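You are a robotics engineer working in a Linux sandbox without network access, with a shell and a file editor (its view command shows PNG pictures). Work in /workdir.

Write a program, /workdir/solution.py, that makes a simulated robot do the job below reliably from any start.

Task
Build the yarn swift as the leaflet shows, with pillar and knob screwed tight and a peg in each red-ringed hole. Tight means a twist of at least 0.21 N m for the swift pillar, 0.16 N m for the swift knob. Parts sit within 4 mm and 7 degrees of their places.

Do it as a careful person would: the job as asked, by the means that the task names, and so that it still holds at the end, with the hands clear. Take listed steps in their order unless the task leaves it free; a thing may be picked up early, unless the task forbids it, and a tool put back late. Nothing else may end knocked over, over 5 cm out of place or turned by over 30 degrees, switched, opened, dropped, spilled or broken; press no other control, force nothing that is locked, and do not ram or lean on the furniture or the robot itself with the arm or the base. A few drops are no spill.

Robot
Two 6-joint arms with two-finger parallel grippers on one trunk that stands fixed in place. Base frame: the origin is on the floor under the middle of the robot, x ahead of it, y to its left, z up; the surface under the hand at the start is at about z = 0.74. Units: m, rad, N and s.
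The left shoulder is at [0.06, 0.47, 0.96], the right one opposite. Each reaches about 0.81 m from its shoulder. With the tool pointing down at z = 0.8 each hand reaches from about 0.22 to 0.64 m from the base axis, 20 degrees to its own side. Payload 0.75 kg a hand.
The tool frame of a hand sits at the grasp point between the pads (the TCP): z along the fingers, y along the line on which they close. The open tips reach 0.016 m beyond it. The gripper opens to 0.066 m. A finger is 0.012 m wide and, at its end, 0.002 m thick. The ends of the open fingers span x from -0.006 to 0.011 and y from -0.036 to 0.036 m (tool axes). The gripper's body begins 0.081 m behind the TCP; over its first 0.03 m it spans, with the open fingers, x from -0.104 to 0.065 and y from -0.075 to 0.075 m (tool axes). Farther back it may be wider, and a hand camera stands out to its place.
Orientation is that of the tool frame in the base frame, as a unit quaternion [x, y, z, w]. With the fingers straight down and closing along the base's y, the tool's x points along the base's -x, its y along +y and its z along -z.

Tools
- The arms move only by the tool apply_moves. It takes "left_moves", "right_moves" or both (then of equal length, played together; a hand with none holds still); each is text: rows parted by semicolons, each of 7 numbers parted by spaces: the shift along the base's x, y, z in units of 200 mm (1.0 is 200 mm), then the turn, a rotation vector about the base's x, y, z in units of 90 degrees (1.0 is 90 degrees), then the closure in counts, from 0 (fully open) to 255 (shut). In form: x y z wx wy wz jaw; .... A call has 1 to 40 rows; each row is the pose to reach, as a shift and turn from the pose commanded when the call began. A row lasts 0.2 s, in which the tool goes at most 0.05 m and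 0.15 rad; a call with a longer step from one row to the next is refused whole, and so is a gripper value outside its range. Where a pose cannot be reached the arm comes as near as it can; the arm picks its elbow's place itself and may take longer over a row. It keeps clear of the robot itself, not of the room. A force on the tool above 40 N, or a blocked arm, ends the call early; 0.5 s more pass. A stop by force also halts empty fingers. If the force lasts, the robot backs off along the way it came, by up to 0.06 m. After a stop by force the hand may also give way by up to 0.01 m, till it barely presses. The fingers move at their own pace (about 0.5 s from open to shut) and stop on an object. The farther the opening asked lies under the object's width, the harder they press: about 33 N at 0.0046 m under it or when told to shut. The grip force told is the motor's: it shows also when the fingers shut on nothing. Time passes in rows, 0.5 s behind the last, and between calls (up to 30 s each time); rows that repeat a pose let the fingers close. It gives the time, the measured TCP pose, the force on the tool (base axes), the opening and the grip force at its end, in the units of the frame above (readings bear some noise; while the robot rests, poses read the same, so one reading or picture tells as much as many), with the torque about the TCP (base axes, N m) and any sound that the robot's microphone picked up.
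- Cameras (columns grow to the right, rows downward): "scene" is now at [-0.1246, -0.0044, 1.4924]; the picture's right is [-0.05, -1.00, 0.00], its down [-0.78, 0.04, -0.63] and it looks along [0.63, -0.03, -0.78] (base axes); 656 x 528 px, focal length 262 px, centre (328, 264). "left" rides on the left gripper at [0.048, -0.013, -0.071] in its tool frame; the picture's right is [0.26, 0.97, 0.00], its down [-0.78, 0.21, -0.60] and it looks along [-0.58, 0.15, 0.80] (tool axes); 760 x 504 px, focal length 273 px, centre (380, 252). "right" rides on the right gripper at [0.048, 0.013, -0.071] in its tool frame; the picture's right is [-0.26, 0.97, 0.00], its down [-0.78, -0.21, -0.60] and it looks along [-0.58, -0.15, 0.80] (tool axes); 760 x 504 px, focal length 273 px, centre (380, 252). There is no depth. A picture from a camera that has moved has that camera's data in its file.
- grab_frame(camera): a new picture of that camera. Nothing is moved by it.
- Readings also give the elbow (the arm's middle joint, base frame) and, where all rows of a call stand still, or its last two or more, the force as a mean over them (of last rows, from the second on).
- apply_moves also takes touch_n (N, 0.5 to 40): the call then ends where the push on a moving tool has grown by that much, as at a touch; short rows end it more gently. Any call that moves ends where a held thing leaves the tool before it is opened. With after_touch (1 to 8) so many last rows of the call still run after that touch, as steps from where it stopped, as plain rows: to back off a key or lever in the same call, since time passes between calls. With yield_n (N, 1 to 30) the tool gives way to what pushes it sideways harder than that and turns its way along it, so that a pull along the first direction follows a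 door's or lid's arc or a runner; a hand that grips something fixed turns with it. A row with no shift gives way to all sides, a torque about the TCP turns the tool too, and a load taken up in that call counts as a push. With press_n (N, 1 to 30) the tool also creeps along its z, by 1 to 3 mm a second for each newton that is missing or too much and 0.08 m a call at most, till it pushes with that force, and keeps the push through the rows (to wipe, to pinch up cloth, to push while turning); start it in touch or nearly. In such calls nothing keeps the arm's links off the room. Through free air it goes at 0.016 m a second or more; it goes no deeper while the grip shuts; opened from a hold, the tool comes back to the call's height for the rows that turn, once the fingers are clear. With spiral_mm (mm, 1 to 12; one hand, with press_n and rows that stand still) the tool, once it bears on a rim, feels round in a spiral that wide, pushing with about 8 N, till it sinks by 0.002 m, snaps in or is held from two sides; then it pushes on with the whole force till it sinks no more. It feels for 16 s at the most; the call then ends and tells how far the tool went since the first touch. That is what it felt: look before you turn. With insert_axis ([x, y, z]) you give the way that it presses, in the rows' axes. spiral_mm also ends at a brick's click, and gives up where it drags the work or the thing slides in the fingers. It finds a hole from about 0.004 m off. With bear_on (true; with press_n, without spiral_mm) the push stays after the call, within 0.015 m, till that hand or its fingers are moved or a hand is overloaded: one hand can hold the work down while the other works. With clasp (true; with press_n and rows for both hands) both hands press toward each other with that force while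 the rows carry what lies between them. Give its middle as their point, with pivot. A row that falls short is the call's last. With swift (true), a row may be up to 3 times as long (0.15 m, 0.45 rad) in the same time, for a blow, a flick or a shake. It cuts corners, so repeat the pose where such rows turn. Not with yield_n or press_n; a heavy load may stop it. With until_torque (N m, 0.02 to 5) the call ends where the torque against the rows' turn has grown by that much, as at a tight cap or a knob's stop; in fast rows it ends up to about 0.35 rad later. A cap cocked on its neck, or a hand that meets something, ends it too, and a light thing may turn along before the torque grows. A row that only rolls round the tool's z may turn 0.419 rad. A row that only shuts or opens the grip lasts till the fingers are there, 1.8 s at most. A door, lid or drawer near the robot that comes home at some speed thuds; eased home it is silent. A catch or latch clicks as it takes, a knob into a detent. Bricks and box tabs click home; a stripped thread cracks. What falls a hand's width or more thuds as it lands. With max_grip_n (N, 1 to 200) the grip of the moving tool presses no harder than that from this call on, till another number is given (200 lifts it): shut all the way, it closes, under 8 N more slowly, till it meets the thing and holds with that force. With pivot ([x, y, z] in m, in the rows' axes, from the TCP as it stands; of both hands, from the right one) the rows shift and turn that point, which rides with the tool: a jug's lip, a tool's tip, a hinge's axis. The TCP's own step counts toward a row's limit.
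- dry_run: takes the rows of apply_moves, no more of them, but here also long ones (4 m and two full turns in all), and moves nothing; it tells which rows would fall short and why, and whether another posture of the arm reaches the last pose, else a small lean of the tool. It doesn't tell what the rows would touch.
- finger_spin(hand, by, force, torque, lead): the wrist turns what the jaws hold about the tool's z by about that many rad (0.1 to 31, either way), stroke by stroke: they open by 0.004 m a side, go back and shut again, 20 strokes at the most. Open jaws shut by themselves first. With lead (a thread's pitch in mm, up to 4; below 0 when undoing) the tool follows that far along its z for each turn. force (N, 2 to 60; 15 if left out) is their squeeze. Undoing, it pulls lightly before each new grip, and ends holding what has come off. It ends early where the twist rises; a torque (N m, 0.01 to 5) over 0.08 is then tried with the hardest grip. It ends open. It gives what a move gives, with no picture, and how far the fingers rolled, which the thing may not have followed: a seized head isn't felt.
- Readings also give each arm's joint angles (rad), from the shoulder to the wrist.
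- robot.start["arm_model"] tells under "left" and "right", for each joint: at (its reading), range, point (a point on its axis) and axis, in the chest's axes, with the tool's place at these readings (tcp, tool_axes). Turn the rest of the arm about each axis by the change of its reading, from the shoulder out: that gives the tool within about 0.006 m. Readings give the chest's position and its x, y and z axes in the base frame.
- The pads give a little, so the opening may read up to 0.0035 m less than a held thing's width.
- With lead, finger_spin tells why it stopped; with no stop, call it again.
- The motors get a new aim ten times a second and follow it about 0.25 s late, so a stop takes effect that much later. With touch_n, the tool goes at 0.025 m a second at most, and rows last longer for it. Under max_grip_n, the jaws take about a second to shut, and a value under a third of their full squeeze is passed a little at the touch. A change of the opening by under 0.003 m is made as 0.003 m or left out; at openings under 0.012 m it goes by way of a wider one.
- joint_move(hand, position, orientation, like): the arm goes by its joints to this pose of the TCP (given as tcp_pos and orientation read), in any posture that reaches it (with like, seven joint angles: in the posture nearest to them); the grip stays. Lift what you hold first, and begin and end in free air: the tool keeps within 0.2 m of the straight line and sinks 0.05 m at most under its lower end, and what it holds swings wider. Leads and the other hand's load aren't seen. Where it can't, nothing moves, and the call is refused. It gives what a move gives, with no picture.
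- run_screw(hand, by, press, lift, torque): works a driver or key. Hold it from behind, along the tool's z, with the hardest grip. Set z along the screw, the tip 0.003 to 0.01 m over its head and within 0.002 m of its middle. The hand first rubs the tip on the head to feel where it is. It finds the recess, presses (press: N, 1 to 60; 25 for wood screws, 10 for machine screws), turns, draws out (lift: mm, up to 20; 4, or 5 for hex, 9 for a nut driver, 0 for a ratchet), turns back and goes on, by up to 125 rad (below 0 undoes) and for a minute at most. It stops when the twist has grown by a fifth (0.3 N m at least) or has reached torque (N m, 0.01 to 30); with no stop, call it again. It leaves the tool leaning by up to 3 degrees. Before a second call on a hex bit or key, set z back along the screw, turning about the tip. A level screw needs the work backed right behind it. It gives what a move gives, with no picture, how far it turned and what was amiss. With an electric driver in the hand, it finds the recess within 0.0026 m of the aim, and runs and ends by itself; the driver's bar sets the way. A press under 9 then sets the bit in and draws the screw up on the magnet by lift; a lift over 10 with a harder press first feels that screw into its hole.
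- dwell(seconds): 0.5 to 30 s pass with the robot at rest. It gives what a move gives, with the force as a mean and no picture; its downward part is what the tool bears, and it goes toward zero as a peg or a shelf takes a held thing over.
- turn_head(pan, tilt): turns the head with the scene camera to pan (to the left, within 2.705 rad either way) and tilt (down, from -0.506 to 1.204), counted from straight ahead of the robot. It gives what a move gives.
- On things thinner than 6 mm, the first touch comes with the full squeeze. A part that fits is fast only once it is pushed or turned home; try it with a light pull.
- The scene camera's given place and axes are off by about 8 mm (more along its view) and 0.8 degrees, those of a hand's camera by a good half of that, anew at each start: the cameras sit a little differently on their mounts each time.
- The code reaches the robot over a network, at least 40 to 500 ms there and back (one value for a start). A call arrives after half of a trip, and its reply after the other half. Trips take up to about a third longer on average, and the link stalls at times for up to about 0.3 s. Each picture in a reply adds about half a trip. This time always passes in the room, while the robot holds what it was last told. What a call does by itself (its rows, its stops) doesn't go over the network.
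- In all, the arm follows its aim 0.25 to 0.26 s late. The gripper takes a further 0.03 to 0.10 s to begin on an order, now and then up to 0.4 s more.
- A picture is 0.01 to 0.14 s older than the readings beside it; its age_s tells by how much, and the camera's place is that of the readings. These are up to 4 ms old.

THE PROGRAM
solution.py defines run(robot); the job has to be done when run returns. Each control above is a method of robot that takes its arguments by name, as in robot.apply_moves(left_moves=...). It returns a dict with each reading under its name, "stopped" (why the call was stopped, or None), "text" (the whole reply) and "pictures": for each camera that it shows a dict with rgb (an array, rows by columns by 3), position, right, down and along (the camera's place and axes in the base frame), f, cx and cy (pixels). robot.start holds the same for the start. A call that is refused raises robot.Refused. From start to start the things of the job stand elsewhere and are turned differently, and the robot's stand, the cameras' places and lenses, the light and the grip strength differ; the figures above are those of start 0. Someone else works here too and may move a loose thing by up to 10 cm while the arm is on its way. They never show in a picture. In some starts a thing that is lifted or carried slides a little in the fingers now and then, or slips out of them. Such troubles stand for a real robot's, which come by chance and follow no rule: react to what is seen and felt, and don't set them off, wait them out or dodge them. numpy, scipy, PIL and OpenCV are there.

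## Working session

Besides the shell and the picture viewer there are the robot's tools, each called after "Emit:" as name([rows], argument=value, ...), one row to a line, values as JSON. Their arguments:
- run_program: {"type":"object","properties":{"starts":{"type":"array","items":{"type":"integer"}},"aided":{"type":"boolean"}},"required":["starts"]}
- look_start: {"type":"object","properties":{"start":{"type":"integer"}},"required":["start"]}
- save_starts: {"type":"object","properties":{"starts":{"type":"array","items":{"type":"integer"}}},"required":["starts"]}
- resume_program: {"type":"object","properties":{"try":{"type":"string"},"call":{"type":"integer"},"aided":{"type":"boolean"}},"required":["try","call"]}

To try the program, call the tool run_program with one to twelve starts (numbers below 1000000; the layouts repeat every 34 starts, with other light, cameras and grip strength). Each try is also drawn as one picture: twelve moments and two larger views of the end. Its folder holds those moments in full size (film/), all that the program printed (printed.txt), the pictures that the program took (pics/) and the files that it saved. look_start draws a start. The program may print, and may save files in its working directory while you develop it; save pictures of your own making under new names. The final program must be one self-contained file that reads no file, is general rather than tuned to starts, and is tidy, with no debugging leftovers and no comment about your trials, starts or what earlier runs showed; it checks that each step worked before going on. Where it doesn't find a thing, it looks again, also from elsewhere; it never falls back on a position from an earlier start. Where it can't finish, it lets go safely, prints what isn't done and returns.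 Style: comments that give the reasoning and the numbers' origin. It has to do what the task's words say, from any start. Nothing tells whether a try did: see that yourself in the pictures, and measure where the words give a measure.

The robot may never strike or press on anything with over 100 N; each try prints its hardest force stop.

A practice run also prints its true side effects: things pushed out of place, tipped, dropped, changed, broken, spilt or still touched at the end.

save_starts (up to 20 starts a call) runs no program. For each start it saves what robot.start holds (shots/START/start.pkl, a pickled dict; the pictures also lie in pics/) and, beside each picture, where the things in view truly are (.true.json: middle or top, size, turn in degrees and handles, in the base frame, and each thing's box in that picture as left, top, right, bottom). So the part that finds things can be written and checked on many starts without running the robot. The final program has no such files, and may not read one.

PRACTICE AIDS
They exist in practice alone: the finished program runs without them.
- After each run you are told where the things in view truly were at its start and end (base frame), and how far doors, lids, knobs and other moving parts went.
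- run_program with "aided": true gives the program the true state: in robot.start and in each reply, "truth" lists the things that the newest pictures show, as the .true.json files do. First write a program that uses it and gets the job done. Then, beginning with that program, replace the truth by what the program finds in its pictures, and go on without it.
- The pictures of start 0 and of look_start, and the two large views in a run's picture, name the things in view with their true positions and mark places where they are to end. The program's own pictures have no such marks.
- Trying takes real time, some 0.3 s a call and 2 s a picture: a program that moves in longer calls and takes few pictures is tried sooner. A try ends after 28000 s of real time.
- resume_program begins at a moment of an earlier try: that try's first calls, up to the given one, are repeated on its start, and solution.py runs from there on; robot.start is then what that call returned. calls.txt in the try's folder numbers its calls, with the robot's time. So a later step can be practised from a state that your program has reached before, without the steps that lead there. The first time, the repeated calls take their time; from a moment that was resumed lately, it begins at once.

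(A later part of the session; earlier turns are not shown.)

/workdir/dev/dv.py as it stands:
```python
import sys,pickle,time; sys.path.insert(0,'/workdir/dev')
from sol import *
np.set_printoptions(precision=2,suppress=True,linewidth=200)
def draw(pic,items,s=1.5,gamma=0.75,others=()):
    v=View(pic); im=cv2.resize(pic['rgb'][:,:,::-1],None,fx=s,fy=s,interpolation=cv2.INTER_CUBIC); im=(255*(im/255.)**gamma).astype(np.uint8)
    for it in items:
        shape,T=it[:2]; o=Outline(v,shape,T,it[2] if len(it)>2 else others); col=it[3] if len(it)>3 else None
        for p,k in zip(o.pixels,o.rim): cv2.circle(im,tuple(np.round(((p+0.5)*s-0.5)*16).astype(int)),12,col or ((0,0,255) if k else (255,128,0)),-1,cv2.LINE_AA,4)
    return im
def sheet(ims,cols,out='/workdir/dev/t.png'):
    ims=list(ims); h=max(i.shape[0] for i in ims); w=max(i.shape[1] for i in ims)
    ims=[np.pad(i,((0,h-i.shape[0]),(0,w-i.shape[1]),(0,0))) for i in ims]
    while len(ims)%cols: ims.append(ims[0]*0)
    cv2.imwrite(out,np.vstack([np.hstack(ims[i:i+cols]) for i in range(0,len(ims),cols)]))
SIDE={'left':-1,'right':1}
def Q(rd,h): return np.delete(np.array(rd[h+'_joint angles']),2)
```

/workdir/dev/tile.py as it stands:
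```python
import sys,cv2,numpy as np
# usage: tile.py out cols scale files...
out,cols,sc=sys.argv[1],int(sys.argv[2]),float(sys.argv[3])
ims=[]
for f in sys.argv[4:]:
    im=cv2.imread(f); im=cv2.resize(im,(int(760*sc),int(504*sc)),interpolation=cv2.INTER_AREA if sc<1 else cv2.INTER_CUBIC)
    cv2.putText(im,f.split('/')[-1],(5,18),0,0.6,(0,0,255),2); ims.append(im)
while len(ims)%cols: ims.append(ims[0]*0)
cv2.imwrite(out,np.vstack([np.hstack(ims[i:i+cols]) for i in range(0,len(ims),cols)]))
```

```bash
cd /workdir; cat src/50_cell.py src/60_plan.py
```

```text
# ---------------------------------------------------------------- the workplace

ON_TABLE = spread((0, 0, 0.2), (0.1, 0.1, 0))  # how truly a thing lies on the table
PLAY = spread((0.3, 0.3, 0.2), (0.5, 0.5, 0.7))  # how truly a fitted part sits


class Cell:
    """The robot, the things, and the pictures that keep track of them."""

    def __init__(self, robot):
        self.robot, self.belief, self.random = robot, Belief(), np.random.default_rng(0)
        self.room, self.table = Room(self.belief), None
        self.head = Frame(self.room, np.eye(4), spread((8, 8, 14), 0.8))  # the task's figures for its mount
        self.guess = Frame(self.room, np.eye(4), np.ones(6))  # stands in for a thing while a place is tried for it
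        self.left, self.right = self.arms = [Arm(robot, self.belief, name) for name in ("left", "right")]
        self.things = make_things(self.room)
        (self.leaflet, self.foot, self.cross, self.lower, self.upper, self.block, self.pillar, self.knob,
         self.ring, *self.pegs) = self.things
        self.twins = {self.foot: self.cross, self.cross: self.foot, self.lower: self.upper, self.upper: self.lower}
        self.sockets = [seat(self.block, along, 4, 0, 16) for along in (-75, -25, 25, 75)]
        for peg, socket in zip(self.pegs, self.sockets):
            peg.put(self.block, socket.place, spread((0.7, 0.7, 0.5), (1.2, 1.2, 0.1)))
            peg.sure = True
        for arm in self.arms:
            self.find_fingers(arm, View(robot.start["pictures"][arm.name]))

    def find_fingers(self, arm, view):
        """Where the fingers appear tells how the camera sits on the hand."""
        T, _, covariance = self.belief.expect(arm, arm.camera)
        match = match_shape(view, fingers_shape(arm.width), T, covariance, [])
        if match is not None and match.support > 0.8:
            self.belief.absorb(arm, arm.camera, match)

    def view(self, camera):
        name = "scene" if camera is self.head else camera.parent.name
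        picture = self.robot.grab_frame(camera=name)["pictures"][name]
        if camera is self.head:
            camera.rest = camera_pose(picture)
        return View(picture)

    def riders(self, thing):
        return [other for other in self.things if other is not thing and other.root() is thing]

    def obstacles(self, *left_out):
        return [(thing.shape, thing.pose()) for thing in self.things if thing.known() and thing not in left_out]

    def in_sight(self, camera, *left_out):
        """All that may hide something: shapes, their poses in the camera's axes, and margins."""
        back = inv(camera.pose())
        return ([(shape, back @ T, MM) for shape, T in self.obstacles(*left_out)]
                + [(fingers_shape(arm.width), back @ arm.pose(), 0.7 * MM) for arm in self.arms if arm.camera is camera])

    def match(self, view, camera, thing, frame):
        """A bar is matched together with the one that crosses it, as their ends are often out of view."""
        shape, members = thing.shape, [thing] + self.riders(thing) * (frame is not thing)
        for mate in (self.cross, self.upper):
            if mate.parent is thing:
                shape, members = shape.joined(mate.shape, mate.local()), members + [mate]
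        T, _, covariance = self.belief.expect(frame, camera)
        match = match_shape(view, shape, T, covariance, self.in_sight(camera, *members))
        if match is not None:
            # In the hand's shade the ring is no whiter than the table. The head's pixels span 4 mm or so.
            match.support *= match.colour > 0.5 or (thing is self.ring and frame is thing)
            match.information *= 0.1 if camera is self.head else 1
        return match

    def confirm(self, view, camera, thing):
        """Whether the picture shows the thing about where it is believed to be, which is then refined.

        None if that place is hidden."""
        match = self.match(view, camera, thing, thing)
        if match and match.convincing():
            self.belief.absorb(thing, camera, match)
        return match and bool(match.convincing())

    def confirm_moved(self, view, camera, thing):
        """The same for a thing that may have slid in the fingers, or been nudged along with what it rides on."""
        before = self.belief.P.copy()
        if thing.parent in self.arms:
            thing.loosen(spread((6, 0.5, 6), (4, 12, 4)))
        else:
            thing.root().loosen(spread((5, 5, 0), (0, 0, 5)))
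        good = self.confirm(view, camera, thing)
        if not good:
            self.belief.P = before
        return good

    def locate(self, view, camera, thing):
        """Finds a thing in a picture: where it is believed to be, or else anywhere on the table."""
        slack = 3 + 60 * thing.shape.radius  # how far off, in millimetres, seek may be
        sigma, riders = ON_TABLE + spread((slack, slack, 0), (0, 0, 5)), self.riders(thing)
        match = thing.known() and self.match(view, camera, thing, thing)
        options = [(match.merit() + 0.1, match, None)] if match and match.convincing() else []
        if not options or match.merit() < 0.8:
            for T in seek(view, camera.pose(), thing.shape, thing.rests, self.in_sight(camera, thing, *riders), self.table):
                # What has parts on it must keep its sense, which its outline alone does not tell.
                if not (thing.known() and riders and T[:3, 0] @ thing.pose()[:3, 0] < 0.75):
                    self.guess.put(self.room, T, sigma)
                    match = self.match(view, camera, thing, self.guess)
                    options += [(match.merit(), match, T)] if match and match.convincing() else []
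        if not options:
            return False
        _, match, T = max(options, key=lambda option: option[0])
        seen, twin = thing, self.twins.get(thing)
        if T is not None:
            if twin and not twin.known() and shows_notch(view, thing.shape, match.T) != (thing in (self.foot, self.lower)):
                seen = twin
            seen.put(self.room, T, sigma)
            seen.found = True
        self.belief.absorb(seen, camera, match)
        return seen is thing or self.locate(view, camera, thing)

    def refine(self, view, camera, *left_out):
        """Refines all things near a hand's camera, those that fill most of the picture first. Gives those seen."""
        distance = {thing: norm(thing.middle() - camera.pose()[:3, 3]) for thing in self.things
                    if thing.known() and thing not in (self.leaflet, *left_out)}
        return [thing for thing in sorted(distance, key=lambda thing: distance[thing] / thing.shape.radius)
                if distance[thing] < 0.4 and self.confirm(view, camera, thing)]

    def look(self, arm, *wanted):
        """Takes a picture with the hand's camera. Gives those of the wanted things that it does not show."""
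        view = self.view(arm.camera)
        seen = self.refine(view, arm.camera)
        return [thing for thing in wanted if thing not in seen and not self.confirm_moved(view, arm.camera, thing)]

    def require(self, arm, *wanted):
        missing = self.look(arm, *wanted)
        for thing in missing:
            thing.sure = False
        if missing:
            raise Trouble(f"the {arm.name} camera does not show the {missing[0].name} where it should be")


# ---------------------------------------------------------------- planning moves

SPARE = 0.016  # the fingers open by this much more than a part is wide
FAR = 0.04  # gaps are measured up to this size


def gaps_to(obstacles, points, radii):
    """For each row of balls, the smallest gap between them and the obstacles."""
    gaps = np.full(len(points), FAR)
    lows = points[..., 2] - radii
    for shape, T in obstacles:
        corners = moved(T, np.vstack(shape.corners))
        rows, balls = np.nonzero(lows < corners[:, 2].max() + FAR)
        near = norm(points[rows, balls] - moved(T, shape.centre), axis=1) < shape.radius + radii[balls] + FAR
        rows, balls = rows[near], balls[near]
        np.minimum.at(gaps, rows, shape.distance(moved(inv(T), points[rows, balls])) - radii[balls])
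    return gaps


def clearance(arm, q, opening, obstacles, load=np.zeros((0, 4))):
    """For each posture, the smallest gap that hand, forearm and load (balls in the tool's axes) leave."""
    T, elbow = linkage(arm.side, q)
    balls = np.vstack([hand_balls(arm.side, opening), load])
    wrist = moved(T, -HAND_LENGTH * Z[None])
    points = np.concatenate([moved(T, balls[:, :3]), wrist + np.c_[[0.2, 0.4, 0.6]] * (elbow[:, None] - wrist)], 1)
    radii = np.r_[balls[:, 3], [0.045] * 3]
    # The fingers' ends may come down to the table. The robot keeps its hands 47 mm from the edge of its platform
    # and 125 mm from the arm's column, as dry_run tells.
    table = points[..., 2] - radii - TABLE
    table += 6 * MM * ((radii == 0) & (table > 0))
    platform = np.hypot(np.maximum(points[..., 0] - 0.18, 0), np.maximum(points[..., 2] - 0.76, 0)) - radii - 0.048
    column = norm(points[:, :-3, :2] - shoulder(arm.side)[:2], axis=2) - radii[:-3] - 0.125
    return np.min([gaps_to(obstacles, points, radii), table.min(1), platform.min(1), column.min(1)], 0)


def best_posture(arm, tools, opening, obstacles, lift=0.06):
    """The cost of the best of the tool poses, and its joint angles; the hand comes straight down onto it."""
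    q = backward(arm.side, tools).reshape(-1, 6)
    tools = np.tile(tools, (2, 1, 1))
    # A nearly straight elbow leaves no room for corrections, and fingers that close aslant roll a lying part away.
    slant = abs(tools[:, 2, 1])
    cost = (arm.strain(q) + abs(q[:, 3:]) @ [0.2, 0, 0.05] + 0.3 * (q[:, 4] < 0) + ramp(q[:, 2] - CRANK, 0.8, 0.25) ** 2
            + np.where(slant < 0.3, 8 * slant, np.inf))
    q, tools, cost = (values[np.isfinite(cost)] for values in (q, tools, cost))
    if not len(q):
        return np.inf, None
    path = np.array([q] + [near_angles(arm.side, raised(tools, share * lift), q) for share in (0.4, 1)])
    gap = clearance(arm, path.reshape(-1, 6), opening, obstacles).reshape(3, -1).min(0)
    cost += arm.strain(path[1:]).max(0) + np.where(gap > 1.5 * MM, 4 * MM / np.maximum(gap, MM), np.inf)
    return cost.min(), q[cost.argmin()]


def viewing_posture(arm, thing, place, obstacles):
    """Joint angles from which the hand's camera sees a place beyond the fingers, a long thing lying across the picture."""
    choices = [np.arange(12) * 30 * DEG]
    if thing.known() and not thing.round:
        choices.insert(0, heading(thing.pose()[:3, 1]) + np.array([-30, 0, 30, 150, 180, 210]) * DEG)
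    for yaws, lean in itertools.product(choices, np.array([0, 20, 35, 50]) * DEG):
        tools = np.array([tool_pose(place, yaw, lean) @ pose(-0.17 * Z) for yaw in yaws])
        cost, q = best_posture(arm, tools, FULL_OPENING, obstacles, 0.02)
        if cost < 1.5:
            return q
    return None


def hold_cost(arm, hold, poses, obstacles):
    """The cost of a grip at the best of several poses of the part, which are alike to the eye."""
    return hold.cost + best_posture(arm, poses @ hold.tool, hold.width + SPARE, obstacles)[0]


def hold_costs(arms, thing, poses, obstacles):
    """The same by arm and by grip."""
    return np.array([[hold_cost(arm, hold, poses, obstacles) for hold in thing.grips] for arm in arms])


def carry_cost(first, last):
    """The cost of a carry from those at both its ends: in one grip, with a new grip, or by both hands in turn."""
    first, last = np.minimum(first, 20), np.minimum(last, 20)
    return min((first + last).min(), (first.min(1) + last.min(1)).min() + 2, first.min() + last.min() + 5)


def pair_off(first, last):
    """The cheapest way to share out parts that are alike among goals: its cost, and the goal of each part."""
    costs = np.array([[carry_cost(start, end) for end in last] for start in first])
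    return min((costs[range(len(first)), order].sum(), order) for order in itertools.permutations(range(len(last))))


def free_route(arm, goal, obstacles, load):
    """Joint angles to pass through on the way to the goal: as few as keep hand and load clear of everything."""
    start = arm.angles()

    def vias(q):
        T = forward(arm.side, q)[0]
        inward = unit((shoulder(arm.side) - T[:3, 3]) * [1, 1, 0])
        poses = np.array([pose(pull * inward + max(0, height - T[2, 3]) * Z) @ T
                          for height in (0.88, 0.94, 1.0, 1.06) for pull in (0, 0.05, 0.11)])
        options = near_angles(arm.side, poses, q)
        return [[]] + [[via] for via in options[np.isfinite(arm.strain(options))] if norm(via - q) > 0.05]

    def sampled(corners):
        return np.vstack([np.linspace(a, b, 2 + int(abs(b - a).max() / 0.04)) for a, b in zip(corners, corners[1:])])

    ends = clearance(arm, np.array([start, goal]), arm.width, obstacles, load)
    routes = [np.array([start, *first, *last, goal]) for first in vias(start) for last in vias(goal)]
    best, widest = None, -np.inf
    for route in sorted(routes, key=lambda r: norm(np.diff(r[:, :3], axis=0), axis=1).sum() + 0.1 * len(r)):
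        path = sampled(route)
        # The gap is to grow from what it is at the two ends to 3 cm, as the joints sag and cut corners.
        from_ends = norm(path[:, None] - route[[0, -1]], axis=2)
        wanted = np.minimum(0.03, (ends + 0.1 * from_ends).min(1) - 2 * MM)
        spare = (clearance(arm, path, arm.width, obstacles, load) - wanted).min()
        if spare > widest:
            best, widest = route, spare
        if spare > 0:
            break
    if widest < -0.015:
        raise Trouble(f"there is no clear way for the {arm.name} arm")
    return best[1:]


def plan_carry(arms, thing, last, obstacles, spots):
    """The first stage of the cheapest way to bring a thing to its goal, setting it down twice at most.

    last has the cost of each arm and grip at the goal. Gives the arm, the grip and the spot, if any."""
    holds = list(itertools.product(arms, thing.grips))
    first, last = hold_costs(arms, thing, thing.pose() @ thing.approaches, obstacles).ravel(), last.ravel()
    best = ((first + last).min(), holds[(first + last).argmin()], None)
    if best[0] > 5 and spots:
        costs = np.array([extra + hold_costs(arms, thing, spot.pose() @ thing.spins, obstacles).ravel() for spot, extra in spots])
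        there, onward = first + costs, (costs + last).min(1)
        onward = np.minimum(onward, (costs + (costs + onward[:, None]).min(0)).min(1) + 3)
        total = there + onward[:, None] + 3
        spot, pair = np.unravel_index(total.argmin(), total.shape)
        best = min(best, (total.min(), holds[pair], spots[spot][0]), key=lambda option: option[0])
    if not np.isfinite(best[0]):
        raise Trouble(f"no hand can take the {thing.name} where it has to go")
    return *best[1], best[2]
```

```bash
cd /workdir; cat src/65_find.py src/70_skills.py src/75_fit.py
```

```text
# ---------------------------------------------------------------- going about and looking for things

class Finder(Cell):
    """Moves the hands through free air, and uses them and the head to find things."""

    def travel(self, arm, goal):
        load = np.zeros((0, 4))
        if arm.held:
            load = np.c_[moved(arm.held.local(), arm.held.balls[:, :3]), arm.held.balls[:, 3]]
        for via in free_route(arm, goal, self.obstacles(arm.held), load):
            # Short stages keep joint_move on the line that was checked. It refuses to end on a straight wrist.
            stages = 1 + int(abs(via - arm.angles())[:5].max() / 1.2)
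            line = np.linspace(arm.angles(), via, 41)
            line = line[abs(line[:, 4]) > 0.15]
            for q in line[np.linspace(0, len(line) - 1, stages + 1).round().astype(int)[1:]]:
                arm.jump(q)

    def park(self, *arms):
        """Off to its own side, clear of the other arm and of the head's view."""
        for arm in arms:
            home = backward(arm.side, tool_pose((0.36, -0.58 * arm.side, 1.03))[None])[0, 0]
            if norm(arm.angles() - home) > 0.3:
                self.travel(arm, home)

    def go(self, arm, q):
        self.park(self.arms[arm is self.left])
        self.travel(arm, q)

    def overview(self):
        self.park(*self.arms)
        view = self.view(self.head)
        self.table = find_table(view, self.head.pose())
        return view

    def inspect(self, thing, place):
        """Seeks a thing around a place with the camera of the nearer hand, and then with that of the other."""
        for arm in sorted(self.arms, key=lambda arm: norm(place - shoulder(arm.side))):
            q = viewing_posture(arm, thing, place, self.obstacles())
            if q is None:
                continue
            self.go(arm, q)
            arm.grip(FULL_OPENING)
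            view = self.view(arm.camera)
            if thing.parent is self.room:
                thing.sure = self.locate(view, arm.camera, thing)
                if not thing.sure and not self.riders(thing):
                    thing.lose(self.room)
                self.refine(view, arm.camera, thing)
            else:
                thing.sure = thing in self.refine(view, arm.camera) or self.confirm_moved(view, arm.camera, thing)
            for other in self.things:
                if other.parent is self.room and not other.known() and other not in (thing, self.leaflet):
                    self.locate(view, arm.camera, other)
            if thing.sure:
                return True
        return False

    def find(self, thing):
        """Looks for a thing where it was, then where the head sees it, then all over the table."""
        if thing.known() and self.inspect(thing, thing.middle()):
            return
        if not self.riders(thing):
            thing.lose(self.room)
        places = np.mgrid[0.3:0.75:0.2, -0.66:0.7:0.22, TABLE:TABLE + 1].reshape(3, -1).T
        places = sorted(places, key=lambda place: norm(place - thing.middle()))
        if self.locate(self.overview(), self.head, thing):
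            places.insert(0, thing.middle())
        if not any(self.inspect(thing, place) for place in places):
            raise Trouble(f"the {thing.name} is nowhere to be seen")

    def take_stock(self):
        """Checks with the head that all is where it was, and looks closely at whatever is new or in doubt."""
        view = self.overview()
        for thing in self.things:
            if thing.parent is not self.room:
                continue
            if thing is self.leaflet or not thing.known():
                self.locate(view, self.head, thing)
            elif self.confirm(view, self.head, thing) is False:
                thing.sure = False
        while doubtful := [thing for thing in self.things if not thing.sure and thing is not self.leaflet]:
            self.find(max(doubtful, key=Thing.known))


# ---------------------------------------------------------------- handling one part

class Handler(Finder):
    """Takes parts, carries them and sets them down."""

    def hover(self, arm, q, height):
        """Brings the hand to a height above the pose that it has at these joint angles."""
        self.go(arm, near_angles(arm.side, raised(forward(arm.side, q)[0], height)[None], q)[0])

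    def clasp(self, arm, thing, hold):
        """Comes down onto a thing, looking twice on the way, and shuts on it. Gives the tool's pose in its axes."""
        opening = hold.width + SPARE
        _, q = best_posture(arm, thing.pose() @ thing.approaches @ hold.tool, opening, self.obstacles(thing))
        tool = inv(thing.pose()) @ forward(arm.side, q)[0]
        arm.grip(opening)
        self.hover(arm, q, 0.06)
        for height in (0.025, 0):
            self.require(arm, thing)
            arm.slide(raised(thing.pose() @ tool, height))
        arm.settle(thing.pose() @ tool, within=MM, tries=2)
        arm.grip(0)
        # The pads give, and the fingers taper, so the opening reads up to 3.5 mm less than the part's width.
        if not -5 * MM < arm.width - hold.width < 2.5 * MM:
            thing.sure = False
            hold.cost += 0.5
            raise Trouble(f"the fingers shut to {arm.width / MM:.0f} mm on the {thing.name}")
        return tool

    def take(self, arm, thing, hold):
        tool = self.clasp(arm, thing, hold)
        arm.held = thing
        thing.root().loosen(spread((1.5, 1.5, 0), (0, 0, 1)) * (thing.root() is not thing))
        thing.hand_over(arm)
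        if not thing.round:
            slant = wrapped(np.arctan2(tool[2, 1], tool[1, 1]), np.pi)
            thing.rest = thing.rest @ turned(X, slant)
            thing.loosen(spread((10 * abs(slant), 0, 10 * abs(slant)), 5 * abs(slant)))
        thing.loosen(spread((1, 2, 1), (1.5, 2, 3)))
        thing.pin(moved(tool, TIP * MM), Y, 0, 0.4 * MM)
        arm.slide(raised(arm.pose(), 0.05))
        self.require(arm, thing)

    def bring(self, arm, T, height):
        """Carries the held thing to a height above the pose T, turned as suits the arm. Gives that turn."""
        thing = arm.held
        _, q = best_posture(arm, T @ thing.spins @ inv(thing.local()), arm.width + SPARE, self.obstacles(thing), height)
        if q is None:
            raise Trouble(f"the {thing.name} cannot be brought there as it is held")
        spin = inv(T) @ forward(arm.side, q)[0] @ thing.local()
        if thing.round:
            spin = turned(Z, heading(spin[:3, 0]))
        self.hover(arm, q, height)
        return spin

    def let_go(self, arm):
        arm.held = None
        arm.grip(arm.width + SPARE)
        arm.slide(raised(arm.pose(), 0.06), 0.02)

    def put_down(self, arm, T):
        thing = arm.held
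        spin = self.bring(arm, T, 0.05)
        self.look(arm, thing)
        tool = T @ spin @ inv(thing.local())
        arm.slide(raised(tool, 0.008))
        arm.slide(raised(tool, -MM), 0.004, learn=False)
        thing.put(self.room, T, ON_TABLE + spread((3, 3, 0), (0, 0, 3)))
        self.let_go(arm)
        self.require(arm, thing)


# ---------------------------------------------------------------- joining parts

PITCH = 1.25 * MM  # of the coarser thread, from how far the pillar sinks in a turn
ROLL_END = 2.8  # a stroke of the last joint runs from minus to plus this angle
SCREW_OPENING = 0.046
SEATED = 2.5 * MM  # the task allows 4 mm


class Fitter(Handler):
    """Puts parts onto and into each other."""

    def shaken(self, seat, turn=1):
        """At a touch the base may shift and turn (degrees) on the table, and the swift's arms may spin."""
        seat.base.root().loosen(spread((1.5, 1.5, 0), (0, 0, turn)))
        if self.lower.parent is self.pillar:
            self.lower.loosen(spread(0, (0, 0, 2 * turn)))

    def line_up(self, arm, seat):
        """Brings the held part just above where it starts to enter.

        Gives the tool's pose for each height of the part above its place, as it is believed at the time."""
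        thing = arm.held
        spin = self.bring(arm, seat.pose(), seat.entry + 0.04)

        def tool(height):
            return raised(seat.pose() @ spin, height) @ inv(thing.local())

        for height in (0.009, 0.003):
            # The held part hides most of the pillar, but the feet tell where it is.
            self.require(arm, thing, self.foot if seat.base is self.pillar else seat.base)
            arm.slide(tool(seat.entry + height))
        arm.settle(tool(seat.entry + 0.003), thing.local()[:3, 3])
        return tool

    def height(self, arm, tool):
        return -arm.miss(tool(0), arm.held.local()[:3, 3])[2]

    def sink(self, arm, tool, height):
        """Lowers the held part to a height, but never by more than 8 mm past what stops it. Gives the height reached."""
        now = self.height(arm, tool)
        while now > height + 1.5 * MM:
            before = now
            arm.slide(tool(max(height - 2 * MM, now - 0.008)), 0.004, learn=False)
            now = self.height(arm, tool)
            if before - now < MM:
                break
        return now

    def work_in(self, arm, tool, height):
        """Lowers the held part, and circles it under a light push where it catches."""
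        now = self.sink(arm, tool, height)
        for radius in (1.5 * MM, 2.5 * MM, 3.5 * MM):
            if now < height + 1.5 * MM:
                break
            circling = [pose(radius * min(1, (16 - k) / 4) * turned(Z, k * np.pi / 5)[:3, 0]) for k in range(17)]
            arm.follow(arm.angles_for(circling @ tool(now - 0.004)), learn=False)
            now = self.sink(arm, tool, height)

    def insert(self, arm, seat):
        """Lowers the held part into its place, or onto its thread, and lets go of it only when it is seen to be down."""
        thing = arm.held
        for _ in range(3):
            tool = self.line_up(arm, seat)
            self.work_in(arm, tool, seat.thread)
            self.shaken(seat)
            self.look(arm, thing)
            if self.height(arm, tool) < seat.thread + SEATED:
                arm.press(0)
                thing.put(seat.base, raised(seat.place, seat.thread), PLAY + spread((0, 0, 1), 0))
                self.shaken(seat)
                self.let_go(arm)
                return self.require(arm, thing)
            arm.slide(tool(seat.entry + 0.03))
        raise Trouble(f"the {thing.name} does not go down into its place")

    def regrip(self, arm, thing, level):
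        """Takes a part that is on its thread anew, with the last joint turned back and its axis on the part's.

        Gives the torque that the joint's own friction shows."""
        arm.press(0)
        arm.grip(SCREW_OPENING)
        arm.roll(-ROLL_END - 0.1 - arm.side * arm.reading[5])
        arm.roll(0.1)
        idle = arm.twist(3)
        self.require(arm, self.foot, thing)
        # The pads lie a little off the joint's axis, toward the camera.
        T = tool_pose(moved(thing.pose(), level * Z), heading(-arm.pose()[:3, 0])) @ pose(-MM * X)
        arm.slide(T)
        arm.settle(T, within=0.8 * MM, tries=3)
        arm.grip(0)
        if arm.width < 0.02:
            raise Trouble(f"the fingers missed the {thing.name}")
        return idle

    def run_down(self, arm, height, idle):
        """One stroke, in short steps where the seat may be near. True if the twist rose.

        A free thread takes up to 0.08 N m, and a reading scatters by 0.03."""
        arm.press(8)
        while arm.side * arm.reading[5] < ROLL_END - 0.1:
            step = min(np.clip((height - 0.9 * MM) / PITCH * 2 * np.pi, 0.25, 1.4), ROLL_END - arm.side * arm.reading[5])
            arm.roll(step)
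            height -= step / (2 * np.pi) * PITCH
            if arm.twist() > idle + 0.14:
                return True
        return False

    def tighten(self, arm, idle, torque, force):
        """Turns on by small steps, while a push keeps the feet from turning along. True if the torque was well passed."""
        arm.press(force)
        twists = [0]
        while len(twists) <= 12 and min(twists[-2:]) < torque + 0.12 and arm.side * arm.reading[5] < ROLL_END + 0.1:
            arm.roll(0.04)
            twists.append(arm.twist(3) - idle)
        return len(twists) > 2 and sorted(twists)[-2] > torque + 0.05

    def screw_home(self, arm, thing, seat, level, torque):
        """Screws a part down stroke by stroke, holding it at a level above its lower end, till it is tight."""
        force = 10
        for _ in range(12):
            idle = self.regrip(arm, thing, level)
            height = seat.height(thing)
            rose = self.run_down(arm, height, idle)
            tight = rose and height < SEATED and self.tighten(arm, idle, torque, force)
            force = min(18, force + 4 * rose)
            self.shaken(seat, 10 if rose else 3)
            thing.put(seat.base, raised(seat.place, max(0, height - MM)), spread((0.4, 0.4, 1), (0.5, 0.5, 0.1)))
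            if tight:
                arm.press(0)
                self.let_go(arm)
                return
        raise Trouble(f"the {thing.name} does not get tight")
```

```bash
cd /workdir; cat src/80_build.py; cat dev/hook.py dev/ex.py; cat solution.py
```

```text
# ---------------------------------------------------------------- the job

class Porter(Fitter):
    """Gets parts to where they are wanted, by way of other places if one grip or one hand is not enough."""

    def __init__(self, robot):
        super().__init__(robot)
        # As the leaflet's view from above shows, the arms lie midway between the feet.
        self.seats = {self.cross: seat(self.foot, 0, 0, 90, 23), self.pillar: seat(self.foot, 0, 22, 0, 12, 5),
                      self.ring: seat(self.pillar, 0, 50, 0, 39.5), self.lower: seat(self.pillar, 0, 59, 45, 30.5),
                      self.upper: seat(self.lower, 0, 0, 90, 21.5), self.knob: seat(self.pillar, 0, 78, 0, 12, 5)}
        self.holes = [seat(bar, along, 2.2, 0, 15.8) for bar in (self.lower, self.upper) for along in (-114, 114)]
        self.site = None

    def vacant(self, seats):
        return [seat for seat in seats if all(seat.height(peg) > SEATED for peg in self.pegs)]

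    def spots(self, thing):
        """Places where the thing can be set down for a while, each with a cost.

        They lie well within the table's edges and 3 cm from all else, most of them where both hands reach."""
        places = zip(self.random.uniform(0.27, 0.66, 2000), self.random.normal(0, 0.25, 2000), self.random.uniform(0, 7, 2000))
        poses = np.array([pose((x, y, TABLE), Z * yaw) @ thing.rests[k % len(thing.rests)] for k, (x, y, yaw) in enumerate(places)])
        points = moved(poses, thing.balls[:, :3])
        free = (gaps_to(self.obstacles(thing), points, thing.balls[:, 3]) > 0.03) & (inside(self.table, points).min(1) > 0.04)
        if thing in self.pegs:  # a peg that is laid down may roll
            return [(seat, 0) for seat in self.vacant(self.sockets + self.holes)] + [(Seat(self.room, T), 3) for T in poses[free]]
        return [(Seat(self.room, T), 0) for T in poses[free]]

    def set_down(self, arm, spot):
        return self.put_down(arm, spot.place) if spot.base is self.room else self.insert(arm, spot)

    def costs_at(self, thing, T):
        return hold_costs(self.arms, thing, T @ thing.spins, self.obstacles(thing))

    def fetch(self, thing, last):
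        """Gets the thing into a hand and a grip whose cost at the goal is low."""
        for _ in range(4):
            arm, hold, spot = plan_carry(self.arms, thing, last, self.obstacles(thing), self.spots(thing)[:120])
            self.take(arm, thing, hold)
            if spot is None:
                return arm
            self.set_down(arm, spot)
        raise Trouble(f"the {thing.name} could not be got into a fitting grip")

    def carry(self, thing, seat):
        self.set_down(self.fetch(thing, self.costs_at(thing, seat.pose())), seat)

    def put_away(self, arm):
        """Gets rid of the held thing on a spot nearby, clear of where the swift is built."""
        thing = arm.held
        hold, obstacles, costs = Grip(inv(thing.local()), arm.width, 0), self.obstacles(thing), {}
        for spot, extra in self.spots(thing)[:400]:
            from_hub = norm(moved(spot.pose(), thing.balls[:, :3])[:, :2] - self.site[:2, 3], axis=1).min()
            if from_hub > (0.19 if thing.round else 0.16) or thing is self.foot:
                way = norm(spot.pose()[:3, 3] - thing.middle())
                costs[spot] = extra + 2 * way + hold_cost(arm, hold, spot.pose() @ thing.spins, obstacles)
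        if not np.isfinite(list(costs.values())).any():
            raise Trouble(f"there is no place to put down the {thing.name}")
        self.set_down(arm, min(costs, key=costs.get))


class Builder(Porter):
    """The leaflet's steps. Each goes on from whatever state it finds, so that it can be tried again."""

    def on_foot(self, seat):
        return seat.place if seat.base is self.foot else self.on_foot(self.seats[seat.base]) @ seat.place

    def in_the_way(self, thing, sites):
        """For each site of the swift, whether a loose part lies where the feet go. The knob has to stay clear of the arms too."""
        feet = np.vstack([self.foot.balls[:, :3], moved(self.seats[self.cross].place, self.cross.balls[:, :3])])
        gaps = gaps_to([(thing.shape, thing.pose())], moved(sites, feet), np.zeros(len(feet)))
        return (gaps < 0.025) | (thing is self.knob) & (norm(sites[:, :2, 3] - thing.middle()[:2], axis=1) < 0.18)

    def choose_site(self):
        """The pose of the studded foot for which the whole job costs least. It may be the one that it has."""
        trials = np.random.default_rng(0).uniform((0.28, -0.3, 0), (0.6, 0.3, np.pi), (6000, 3))
        sites = np.array([self.foot.pose()] + [pose((x, y, TABLE), Z * yaw) for x, y, yaw in trials])
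        hubs = sites[:, :3, 3]
        # The arms sweep 0.16 m about the hub, the hand needs some more beside the pegs, and the feet are 0.12 m long.
        from_pegs = np.min([norm(hubs - socket.pose()[:3, 3], axis=1) for socket in self.sockets], 0)
        cost = 20 * ramp(from_pegs, 0.19, 0.16) + ramp(from_pegs, 0.26, 0.19) + 20 * ramp(inside(self.table, hubs), 0.125, 0.085)
        if self.leaflet.known():
            cost += 20 * ramp(LEAFLET.distance(moved(inv(self.leaflet.pose()), hubs + 0.09 * Z)), 0.18, 0.14)
        # To screw, a hand has to stand upright over the hub, which it can do up to 0.59 m from its shoulder.
        reach = np.array([norm((hubs - shoulder(arm.side))[:, :2], axis=1) for arm in self.arms])
        cost += 20 * ramp(reach.min(0), 0.565, 0.595) + 1.5 * sum(self.in_the_way(thing, sites) for thing in self.seats)
        # The sites that look best so far are put to the full planner.
        chosen = np.r_[0, 1 + np.argsort((cost + 6 * ramp(reach.max(0), 0.6, 0.85))[1:])[:50]]
        fixed = self.obstacles(self.foot, *self.seats)
        first = {thing: hold_costs(self.arms, thing, thing.pose() @ thing.approaches, []) for thing in self.things if thing.grips}

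        def last(thing, T):
            return hold_costs(self.arms, thing, T @ thing.spins, fixed)

        def effort(k):
            total = cost[k] + (k and 1.5 + carry_cost(first[self.foot], last(self.foot, sites[k])))
            total += sum(carry_cost(first[thing], last(thing, sites[k] @ self.on_foot(seat))) for thing, seat in self.seats.items())
            ends = [last(self.pegs[0], sites[k] @ self.on_foot(hole)) for hole in self.holes]
            return total + pair_off([first[peg] for peg in self.pegs], ends)[0] / 2

        return sites[min(chosen, key=effort)]

    def cross_feet(self):
        """Makes room where the hands can work, lays the studded foot there and the cross foot over it."""
        if self.cross.parent is not self.foot:
            self.site = self.choose_site()
            for thing in self.seats:
                if self.in_the_way(thing, self.site[None])[0]:
                    self.put_away(self.fetch(thing, np.zeros((2, len(thing.grips)))))
            if abs(self.site - self.foot.pose()).max() > 0.01:
                self.carry(self.foot, Seat(self.room, self.site))
        self.slip_on(self.cross)

    def slip_on(self, thing, seat=None):
        seat = seat or self.seats[thing]
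        if seat.height(thing) > seat.thread + SEATED:
            self.carry(thing, seat)
        if seat.height(thing) > seat.thread + SEATED:
            raise Trouble(f"the {thing.name} is not down in its place")

    def screw_on(self, thing, level, torque):
        """Either hand may set the part on its thread, however it holds it. The hand that can stand upright there screws."""
        self.slip_on(thing)
        tools = thing.pose() @ thing.spins @ tool_pose(level * Z)
        postures = {arm: best_posture(arm, tools, SCREW_OPENING, self.obstacles(thing), 0.03) for arm in self.arms}
        arm = min(postures, key=lambda arm: postures[arm][0])
        if postures[arm][1] is None:
            raise Trouble(f"no hand can get at the {thing.name} from above")
        self.hover(arm, postures[arm][1], 0.03)
        self.screw_home(arm, thing, self.seats[thing], level, torque)
        self.require(arm, self.foot, thing)

    def plant_pegs(self):
        """The holes that are hardest to reach come first, as a peg that stands is in the way of a leaning hand."""
        while holes := self.vacant(self.holes):
            pegs = [peg for peg in self.pegs if all(hole.height(peg) > SEATED for hole in self.holes)]
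            first = [self.costs_at(peg, peg.pose()) for peg in pegs]
            last = [self.costs_at(pegs[0], hole.pose()) for hole in holes]
            order = pair_off(first, last)[1]

            def urgency(k):
                arm = self.arms[first[k].min(1).argmin()]
                return (np.isfinite(first[k]).any(), pegs[k].parent is not self.block,
                        norm(holes[order[k]].pose()[:3, 3] - shoulder(arm.side)))

            k = max(range(len(pegs)), key=urgency)
            self.slip_on(pegs[k], holes[order[k]])

    def turn_arms(self):
        """The arms spin freely and may have been turned along. They are led back by a peg, or by an end."""
        self.find(self.lower)
        for _ in range(6):
            lying_at = heading(self.belief.relative(self.lower, self.foot)[0][:3, 0])
            turn = np.clip(wrapped(45 * DEG - lying_at, np.pi), -0.35, 0.35)
            if abs(turn) < 3 * DEG:
                return

            def swung(T, share):
                return self.pillar.pose() @ turned(Z, share * turn) @ inv(self.pillar.pose()) @ T

            handles = [(peg, hold) for peg in self.pegs if peg.root() is self.foot for hold in peg.grips]
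            handles += [(bar, grip((110, 0, 7), TIP, lean, 30)) for bar in (self.lower, self.upper) for lean in (0, -25, 25)]
            costs = {(arm, thing, hold): hold_cost(arm, hold, thing.pose() @ thing.spins, self.obstacles(thing))
                     + hold_cost(arm, hold, swung(thing.pose(), 1) @ thing.spins, []) for arm in self.arms for thing, hold in handles}
            arm, thing, hold = min(costs, key=costs.get)
            if not np.isfinite(costs[arm, thing, hold]):
                break
            self.clasp(arm, thing, hold)
            arm.follow(arm.angles_for([swung(arm.pose(), share) for share in np.linspace(0.1, 1, 10)]), learn=False)
            self.lower.rest = self.lower.rest @ turned(Z, turn)
            self.shaken(self.seats[self.lower], 2)
            self.let_go(arm)
            self.require(arm, self.lower, self.foot)
        raise Trouble("the arms cannot be turned to their angle")

    def free_hands(self):
        """After trouble: what is still held is set down, and what has slipped out is marked as lost."""
        for arm in self.arms:
            arm.note(self.robot.dwell(seconds=0.5))
            if arm.held and arm.width < arm.held.grips[0].width - 6 * MM:
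                arm.held.lose(self.room)
                arm.held = None
            if not arm.held and arm.closure == 255 and arm.width > 3 * MM:
                arm.grip(arm.opening)
            if arm.pose()[2, 3] < TABLE + 0.18:
                arm.slide(raised(arm.pose(), 0.06), learn=False)
            if arm.held:
                self.put_away(arm)

    def steps(self):
        return [("the feet crossed", self.cross_feet),
                ("the pillar screwed tight", lambda: self.screw_on(self.pillar, 0.055, 0.21)),
                ("the ring put on", lambda: self.slip_on(self.ring)),
                ("the lower arm put on", lambda: self.slip_on(self.lower)),
                ("the upper arm put on", lambda: self.slip_on(self.upper)),
                ("the knob screwed tight", lambda: self.screw_on(self.knob, 0.0195, 0.16)),
                ("the arms set to their angle", self.turn_arms),
                ("the pegs put in", self.plant_pegs),
                ("the arms' angle checked", self.turn_arms)]

    def attempt(self, step):
        """True if the step came off in one of several tries, each from a fresh look at the table."""
        for again in range(6):
            try:
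                if again:
                    self.free_hands()
                self.take_stock()
                step()
                return True
            except Trouble as trouble:
                print(f"Trouble: {trouble}.")
        return False

    def withdraw(self):
        for _ in range(2):
            try:
                self.free_hands()
                return self.park(*self.arms)
            except Trouble as trouble:
                print(f"Trouble: {trouble}.")


def run(robot):
    robot.turn_head(pan=0.0, tilt=0.85)
    builder = Builder(robot)
    steps = builder.steps()
    while steps and builder.attempt(steps[0][1]):
        print(f"Done: {steps.pop(0)[0]}.")
    builder.withdraw()
    print("Not done: " + ", ".join(name for name, _ in steps) + "." if steps else "The yarn swift is built.")
"""development wrappers: logging, overlays, truth"""
from dv import *
import sol,os
class Rec:
    def __init__(s,robot):
        s.r=robot; s.start=robot.start; s.Refused=robot.Refused; s.n=0; s.truth=robot.start.get('truth'); s.log=[]; s.clock=0; s.pic=None
    def __getattr__(s,name):
        if name.startswith('__') or name=='r': raise AttributeError(name)
        f=getattr(s.r,name)
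        def call(**kw):
            flush()
            try: out=f(**kw)
            except s.Refused as e:
                print('   !! REFUSED after',s.n,name,e,{k:np.round(v,3) if isinstance(v,list) else v for k,v in kw.items()}); raise
            s.n+=1; s.log.append((name,kw,out))
            if out.get('truth'): s.truth=out['truth']
            if name=='grab_frame': s.pic=out['pictures'][kw['camera']]
            s.clock=out.get('clock',s.clock)
            extra={k:v for k,v in out.items() if not(k.startswith('left_') or k.startswith('right_') or k in('text','pictures','truth','clock','chest position','chest axes','head pan, tilt','stopped','arm_model','taken') or 'allow a turn' in k)}
            if extra or out.get('stopped'): print('   !! call',s.n,name,out.get('stopped'),extra)
            return out
        return call
    def save(s): flush(); pickle.dump((s.start,s.log),open('rec.pkl','wb'))
    def __getstate__(s): return {}
VERBOSE=True
SHORT=lambda t:{'studded foot':'foot','bearing ring':'ring','peg block':'block'}.get(t.name,t.name.replace('peg ','p').split()[0])
PENDING=[]
def flush():
    while PENDING: PENDING.pop(0)()
def spy(C):
    match,view=C.match,C.view
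    def match_(self,v,camera,thing,frame):
        m=match(self,v,camera,thing,frame)
        if m is not None:
            d=norm(m.T[:3,3]-self.belief.expect(frame,camera)[0][:3,3])*1000
            self._seen.append((thing,m,bool(m.convincing()),d,frame is not thing))
        return m
    def view_(self,camera):
        v=view(self,camera); self._seen=seen=[]; pic,n=self.robot.pic,self.robot.n
        PENDING.append(lambda:report(self,camera,seen,pic,n)); return v
    C.match,C.view=match_,view_
def report(self,camera,seen,pic,n):
    best={}
    for k,e in enumerate(seen):
        key=(e[0],'g') if e[4] else (e[0],k)
        if key not in best or e[1].merit()>best[key][1].merit(): best[key]=e
    seen=list(best.values()); name='H' if camera is self.head else camera.parent.name[0]
    print('   look',n,name,' | '.join('%s%s%s %d/%d/%d z%.1f d%.1f'%('' if ok else '**','?'*g,SHORT(t),m.support*100,m.weakest*100,m.colour*100,m.surprise,d) for t,m,ok,d,g in seen))
    items=[]
    for t,m,ok,d,g in seen:
        try: Outline(View(pic),t.shape,m.T,[]) if False else None; items.append((t.shape,m.T,self.in_sight(camera,t),None if ok else (0,255,255)))
        except Exception: pass
    os.makedirs('ov',exist_ok=True); cv2.imwrite('ov/%03d.jpg'%n,draw(pic,items,1.25),[cv2.IMWRITE_JPEG_QUALITY,88])
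def from_truth(cell,truth,sig=2,only=None):
    pegs=iter(cell.pegs)
    for t in truth:
        c=np.array(t['centre']); yaw=t['yaw']*DEG; n=t['name']; T=pose([c[0],c[1],TABLE],Z*yaw)
        th={'studded swift foot':cell.foot,'cross foot':cell.cross,'bearing ring':cell.ring,'swift knob':cell.knob,'swift pillar':cell.pillar,'peg block':cell.block,'leaflet':cell.leaflet}.get(n)
        if n=='swift arm': th=cell.lower if t['tilt']<90 else cell.upper
        if n=='yarn peg': th=next(pegs); T=raised(T,.004)
        if n=='swift pillar' and t['tilt']>45: T=T@pose([.0445,0,0],Z*np.pi)@cell.pillar.rests[0]
        if th is None or (only and th is not only): continue
        th.put(cell.room,T,ON_TABLE+spread((sig,sig,0),(0,0,1))+(spread(0,(1,1,0)) if n=='yarn peg' else 0)); th.found=th.sure=True
def tell(cell,*names):
    for t in cell.robot.truth:
        if any(n in t['name'] for n in names): print('   truth',t['name'],t['centre'],t['yaw'],t['tilt'],t['foot_top_z'])
def where(t):
    T=t.pose(); return '%s at %s yaw %.1f tilt %.1f'%(t.name,np.round(T[:3,3]*1000,1),heading(T[:3,0])/DEG,np.arccos(min(1,T[2,2]))/DEG)
def state(arm,T=None,tag='',point=np.zeros(3)):
    m=arm.miss(T,point)*1000 if T is not None else None
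    print(tag,arm.name[0],'#%d t=%.0f'%(arm.robot.n,arm.robot.clock),'tcp',np.round(arm.pose()[:3,3]*1000,1),'miss',None if m is None else np.round(m,1),'lead',np.round((arm.command-arm.reading)*1000),'F',arm.reply[arm.name+'_wrist_force'],'T',arm.reply[arm.name+'_torque'],'w',arm.width)
def checkpoint(cell,name):
    pickle.dump(cell,open('/workdir/dev/cp_%s.pkl'%name,'wb')); print('== checkpoint',name,'after call',cell.robot.n); 
sol.CROSSED_FEET=None
def restore(robot,name):
    cell=pickle.load(open('/workdir/dev/cp_%s.pkl'%name,'rb')); cell.robot=robot
    for t,n in zip(cell.things,make_things(Room(Belief()))): t.shape,t.balls,t.grips,t.rests=n.shape,n.balls,n.grips,n.rests
    for a in cell.arms: a.robot=robot
    return cell

def trace(C,*names):
    for n in names:
        def wrap(f,n=n):
            def g(self,*a,**k):
                def show(v):
                    if isinstance(v,(Thing,Arm)): return v.name
                    if isinstance(v,Seat): return 'seat(%s %s)'%(getattr(v.base,'name','table'),np.round(v.pose()[:3,3]*1000))
                    if isinstance(v,np.ndarray) and v.size>6 and v.shape!=(4,4): return ''
                    if isinstance(v,float): return '%.4g'%v
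                    if isinstance(v,Grip): return 'grip(lean %.0f at %s)'%(np.arctan2(v.tool[0,2],-v.tool[2,2])/DEG,np.round(v.tool[:3,3]*1000))
                    if isinstance(v,np.ndarray) and v.shape==(4,4): return 'T%s z%s'%(np.round(v[:3,3]*1000),np.round(v[:3,2],1))
                    return '' if isinstance(v,(dict,list)) or callable(v) else str(v)
                flush(); print('>> %s #%d t=%.0f'%(n,self.robot.n,self.robot.clock),' '.join(show(v) for v in a)); return f(self,*a,**k)
            return g
        setattr(C,n,wrap(getattr(C,n)))
def relsd(c,f,b):
    T,rows=c.belief.relative(f,b); return np.sqrt(np.diag(rows@c.belief.P@rows.T))*1000
from hook import *
import builtins,traceback
spy(Cell); trace(Finder,'find'); trace(Handler,'clasp','put_down'); trace(Fitter,'insert'); trace(Porter,'put_away'); trace(Builder,'turn_arms','free_hands')
def after(C,n,f):
    g=getattr(C,n)
    def h(self,*a,**k):
        out=g(self,*a,**k); flush(); f(self,out,*a); return out
    setattr(C,n,h)
TW=[]
after(Arm,'twist',lambda s,o,*a:TW.append(o))
def tw(): t=' '.join('%d'%round(100*x) for x in TW); TW.clear(); return t
after(Fitter,'line_up',lambda s,tool,arm,seat:print('   lined up #%d'%s.robot.n,np.round(arm.miss(tool(seat.entry+.003),arm.held.local()[:3,3])*1000,1)))
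after(Fitter,'sink',lambda s,o,arm,tool,h:print('   sunk #%d %.1f'%(s.robot.n,o*1000),'F',arm.reply[arm.name+'_wrist_force']))
after(Fitter,'regrip',lambda s,o,arm,t,l:print('   regrip #%d %s h %.2f w %.1f idle %s yaw %.1f'%(s.robot.n,arm.name,s.seats[t].height(t)*1000,arm.width*1000,tw(),heading(s.foot.pose()[:3,0])/DEG)))
after(Fitter,'run_down',lambda s,o,*a:print('   stroke',o,tw()))
after(Fitter,'tighten',lambda s,o,*a:print('   tighten',o,tw()))
after(Fitter,'insert',lambda s,o,arm,seat:print('   inserted',[(SHORT(t),round(seat.height(t)*1000,1)) for t in s.things if seat.height(t)<1]))
after(Handler,'clasp',lambda s,o,arm,t,h:print('   shut %.1f miss'%(arm.width*1000),np.round(arm.miss(t.pose()@o)*1000,1)))
after(Builder,'choose_site',lambda s,T:print('   site',np.round(T[:2,3],3),round(heading(T[:3,0])/DEG),'foot',where(s.foot)))
after(Builder,'turn_arms',lambda s,o:print('   arms at %.1f'%(heading(s.belief.relative(s.lower,s.foot)[0][:3,0])/DEG)))
def attempt_(s,o,step):
    seen,s._seen=s._seen,[]; pickle.dump(s,open('cp%d.pkl'%s.robot.n,'wb')); print('== checkpoint',s.robot.n,'t=%.0f'%s.robot.clock)
after(Builder,'attempt',attempt_)
def quiet(robot,f):
    """the log goes to a file; only the program's own words are printed"""
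    real=builtins.print; log=open('log.txt','w')
    def p(*a,**k):
        if sys._getframe(1).f_globals is vars(sol): flush(); real(*a,file=log); real(*a) if not a[0].startswith('Done') else None
        else: real(*a,file=log,**k)
        log.flush()
    builtins.print=p
    try: f()
    except Exception: traceback.print_exc(file=log); real('CRASH',traceback.format_exc().splitlines()[-1])
    finally: robot.save(); builtins.print=real
def whole(robot):
    robot=Rec(robot); quiet(robot,lambda:sol.run(robot))
def onward(robot,path,first,f=None):
    robot=Rec(robot); robot.n=int(path.split('cp')[-1][:-4]); c=pickle.load(open(path,'rb')); c.robot=robot
    for a in c.arms: a.robot=robot
    for t,n in zip(c.things,make_things(Room(Belief()))): t.shape,t.balls,t.grips,t.rests,t.approaches=n.shape,n.balls,n.grips,n.rests,n.approaches
    def go():
        if f: return f(c)
        for name,step in c.steps()[first:]:
            if not c.attempt(step): print('FAILED',name); break
        c.withdraw()
    quiet(robot,go)
import sys; sys.path.insert(0,'/workdir/dev')
from ex import *
def run(robot): whole(robot)
```

```bash
cd /workdir; export OMP_NUM_THREADS=1; ls runs/031_start6 runs/031_start6/ov | head -60; R=runs/031_start6/ov; python3 dev/tile.py dev/t.png 2 0.8 $R/005.jpg $R/035.jpg $R/043.jpg $R/066.jpg
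```

```text
runs/031_start6:
calls.txt
cp158.pkl
film
film.png
log.txt
ov
pics
printed.txt
rec.pkl
solution.py

runs/031_start6/ov:
005.jpg
008.jpg
011.jpg
014.jpg
017.jpg
021.jpg
023.jpg
026.jpg
029.jpg
032.jpg
035.jpg
038.jpg
043.jpg
049.jpg
052.jpg
055.jpg
058.jpg
061.jpg
066.jpg
072.jpg
075.jpg
078.jpg
081.jpg
084.jpg
089.jpg
095.jpg
098.jpg
101.jpg
104.jpg
107.jpg
112.jpg
118.jpg
121.jpg
124.jpg
127.jpg
130.jpg
135.jpg
141.jpg
144.jpg
147.jpg
150.jpg
153.jpg
158.jpg
```

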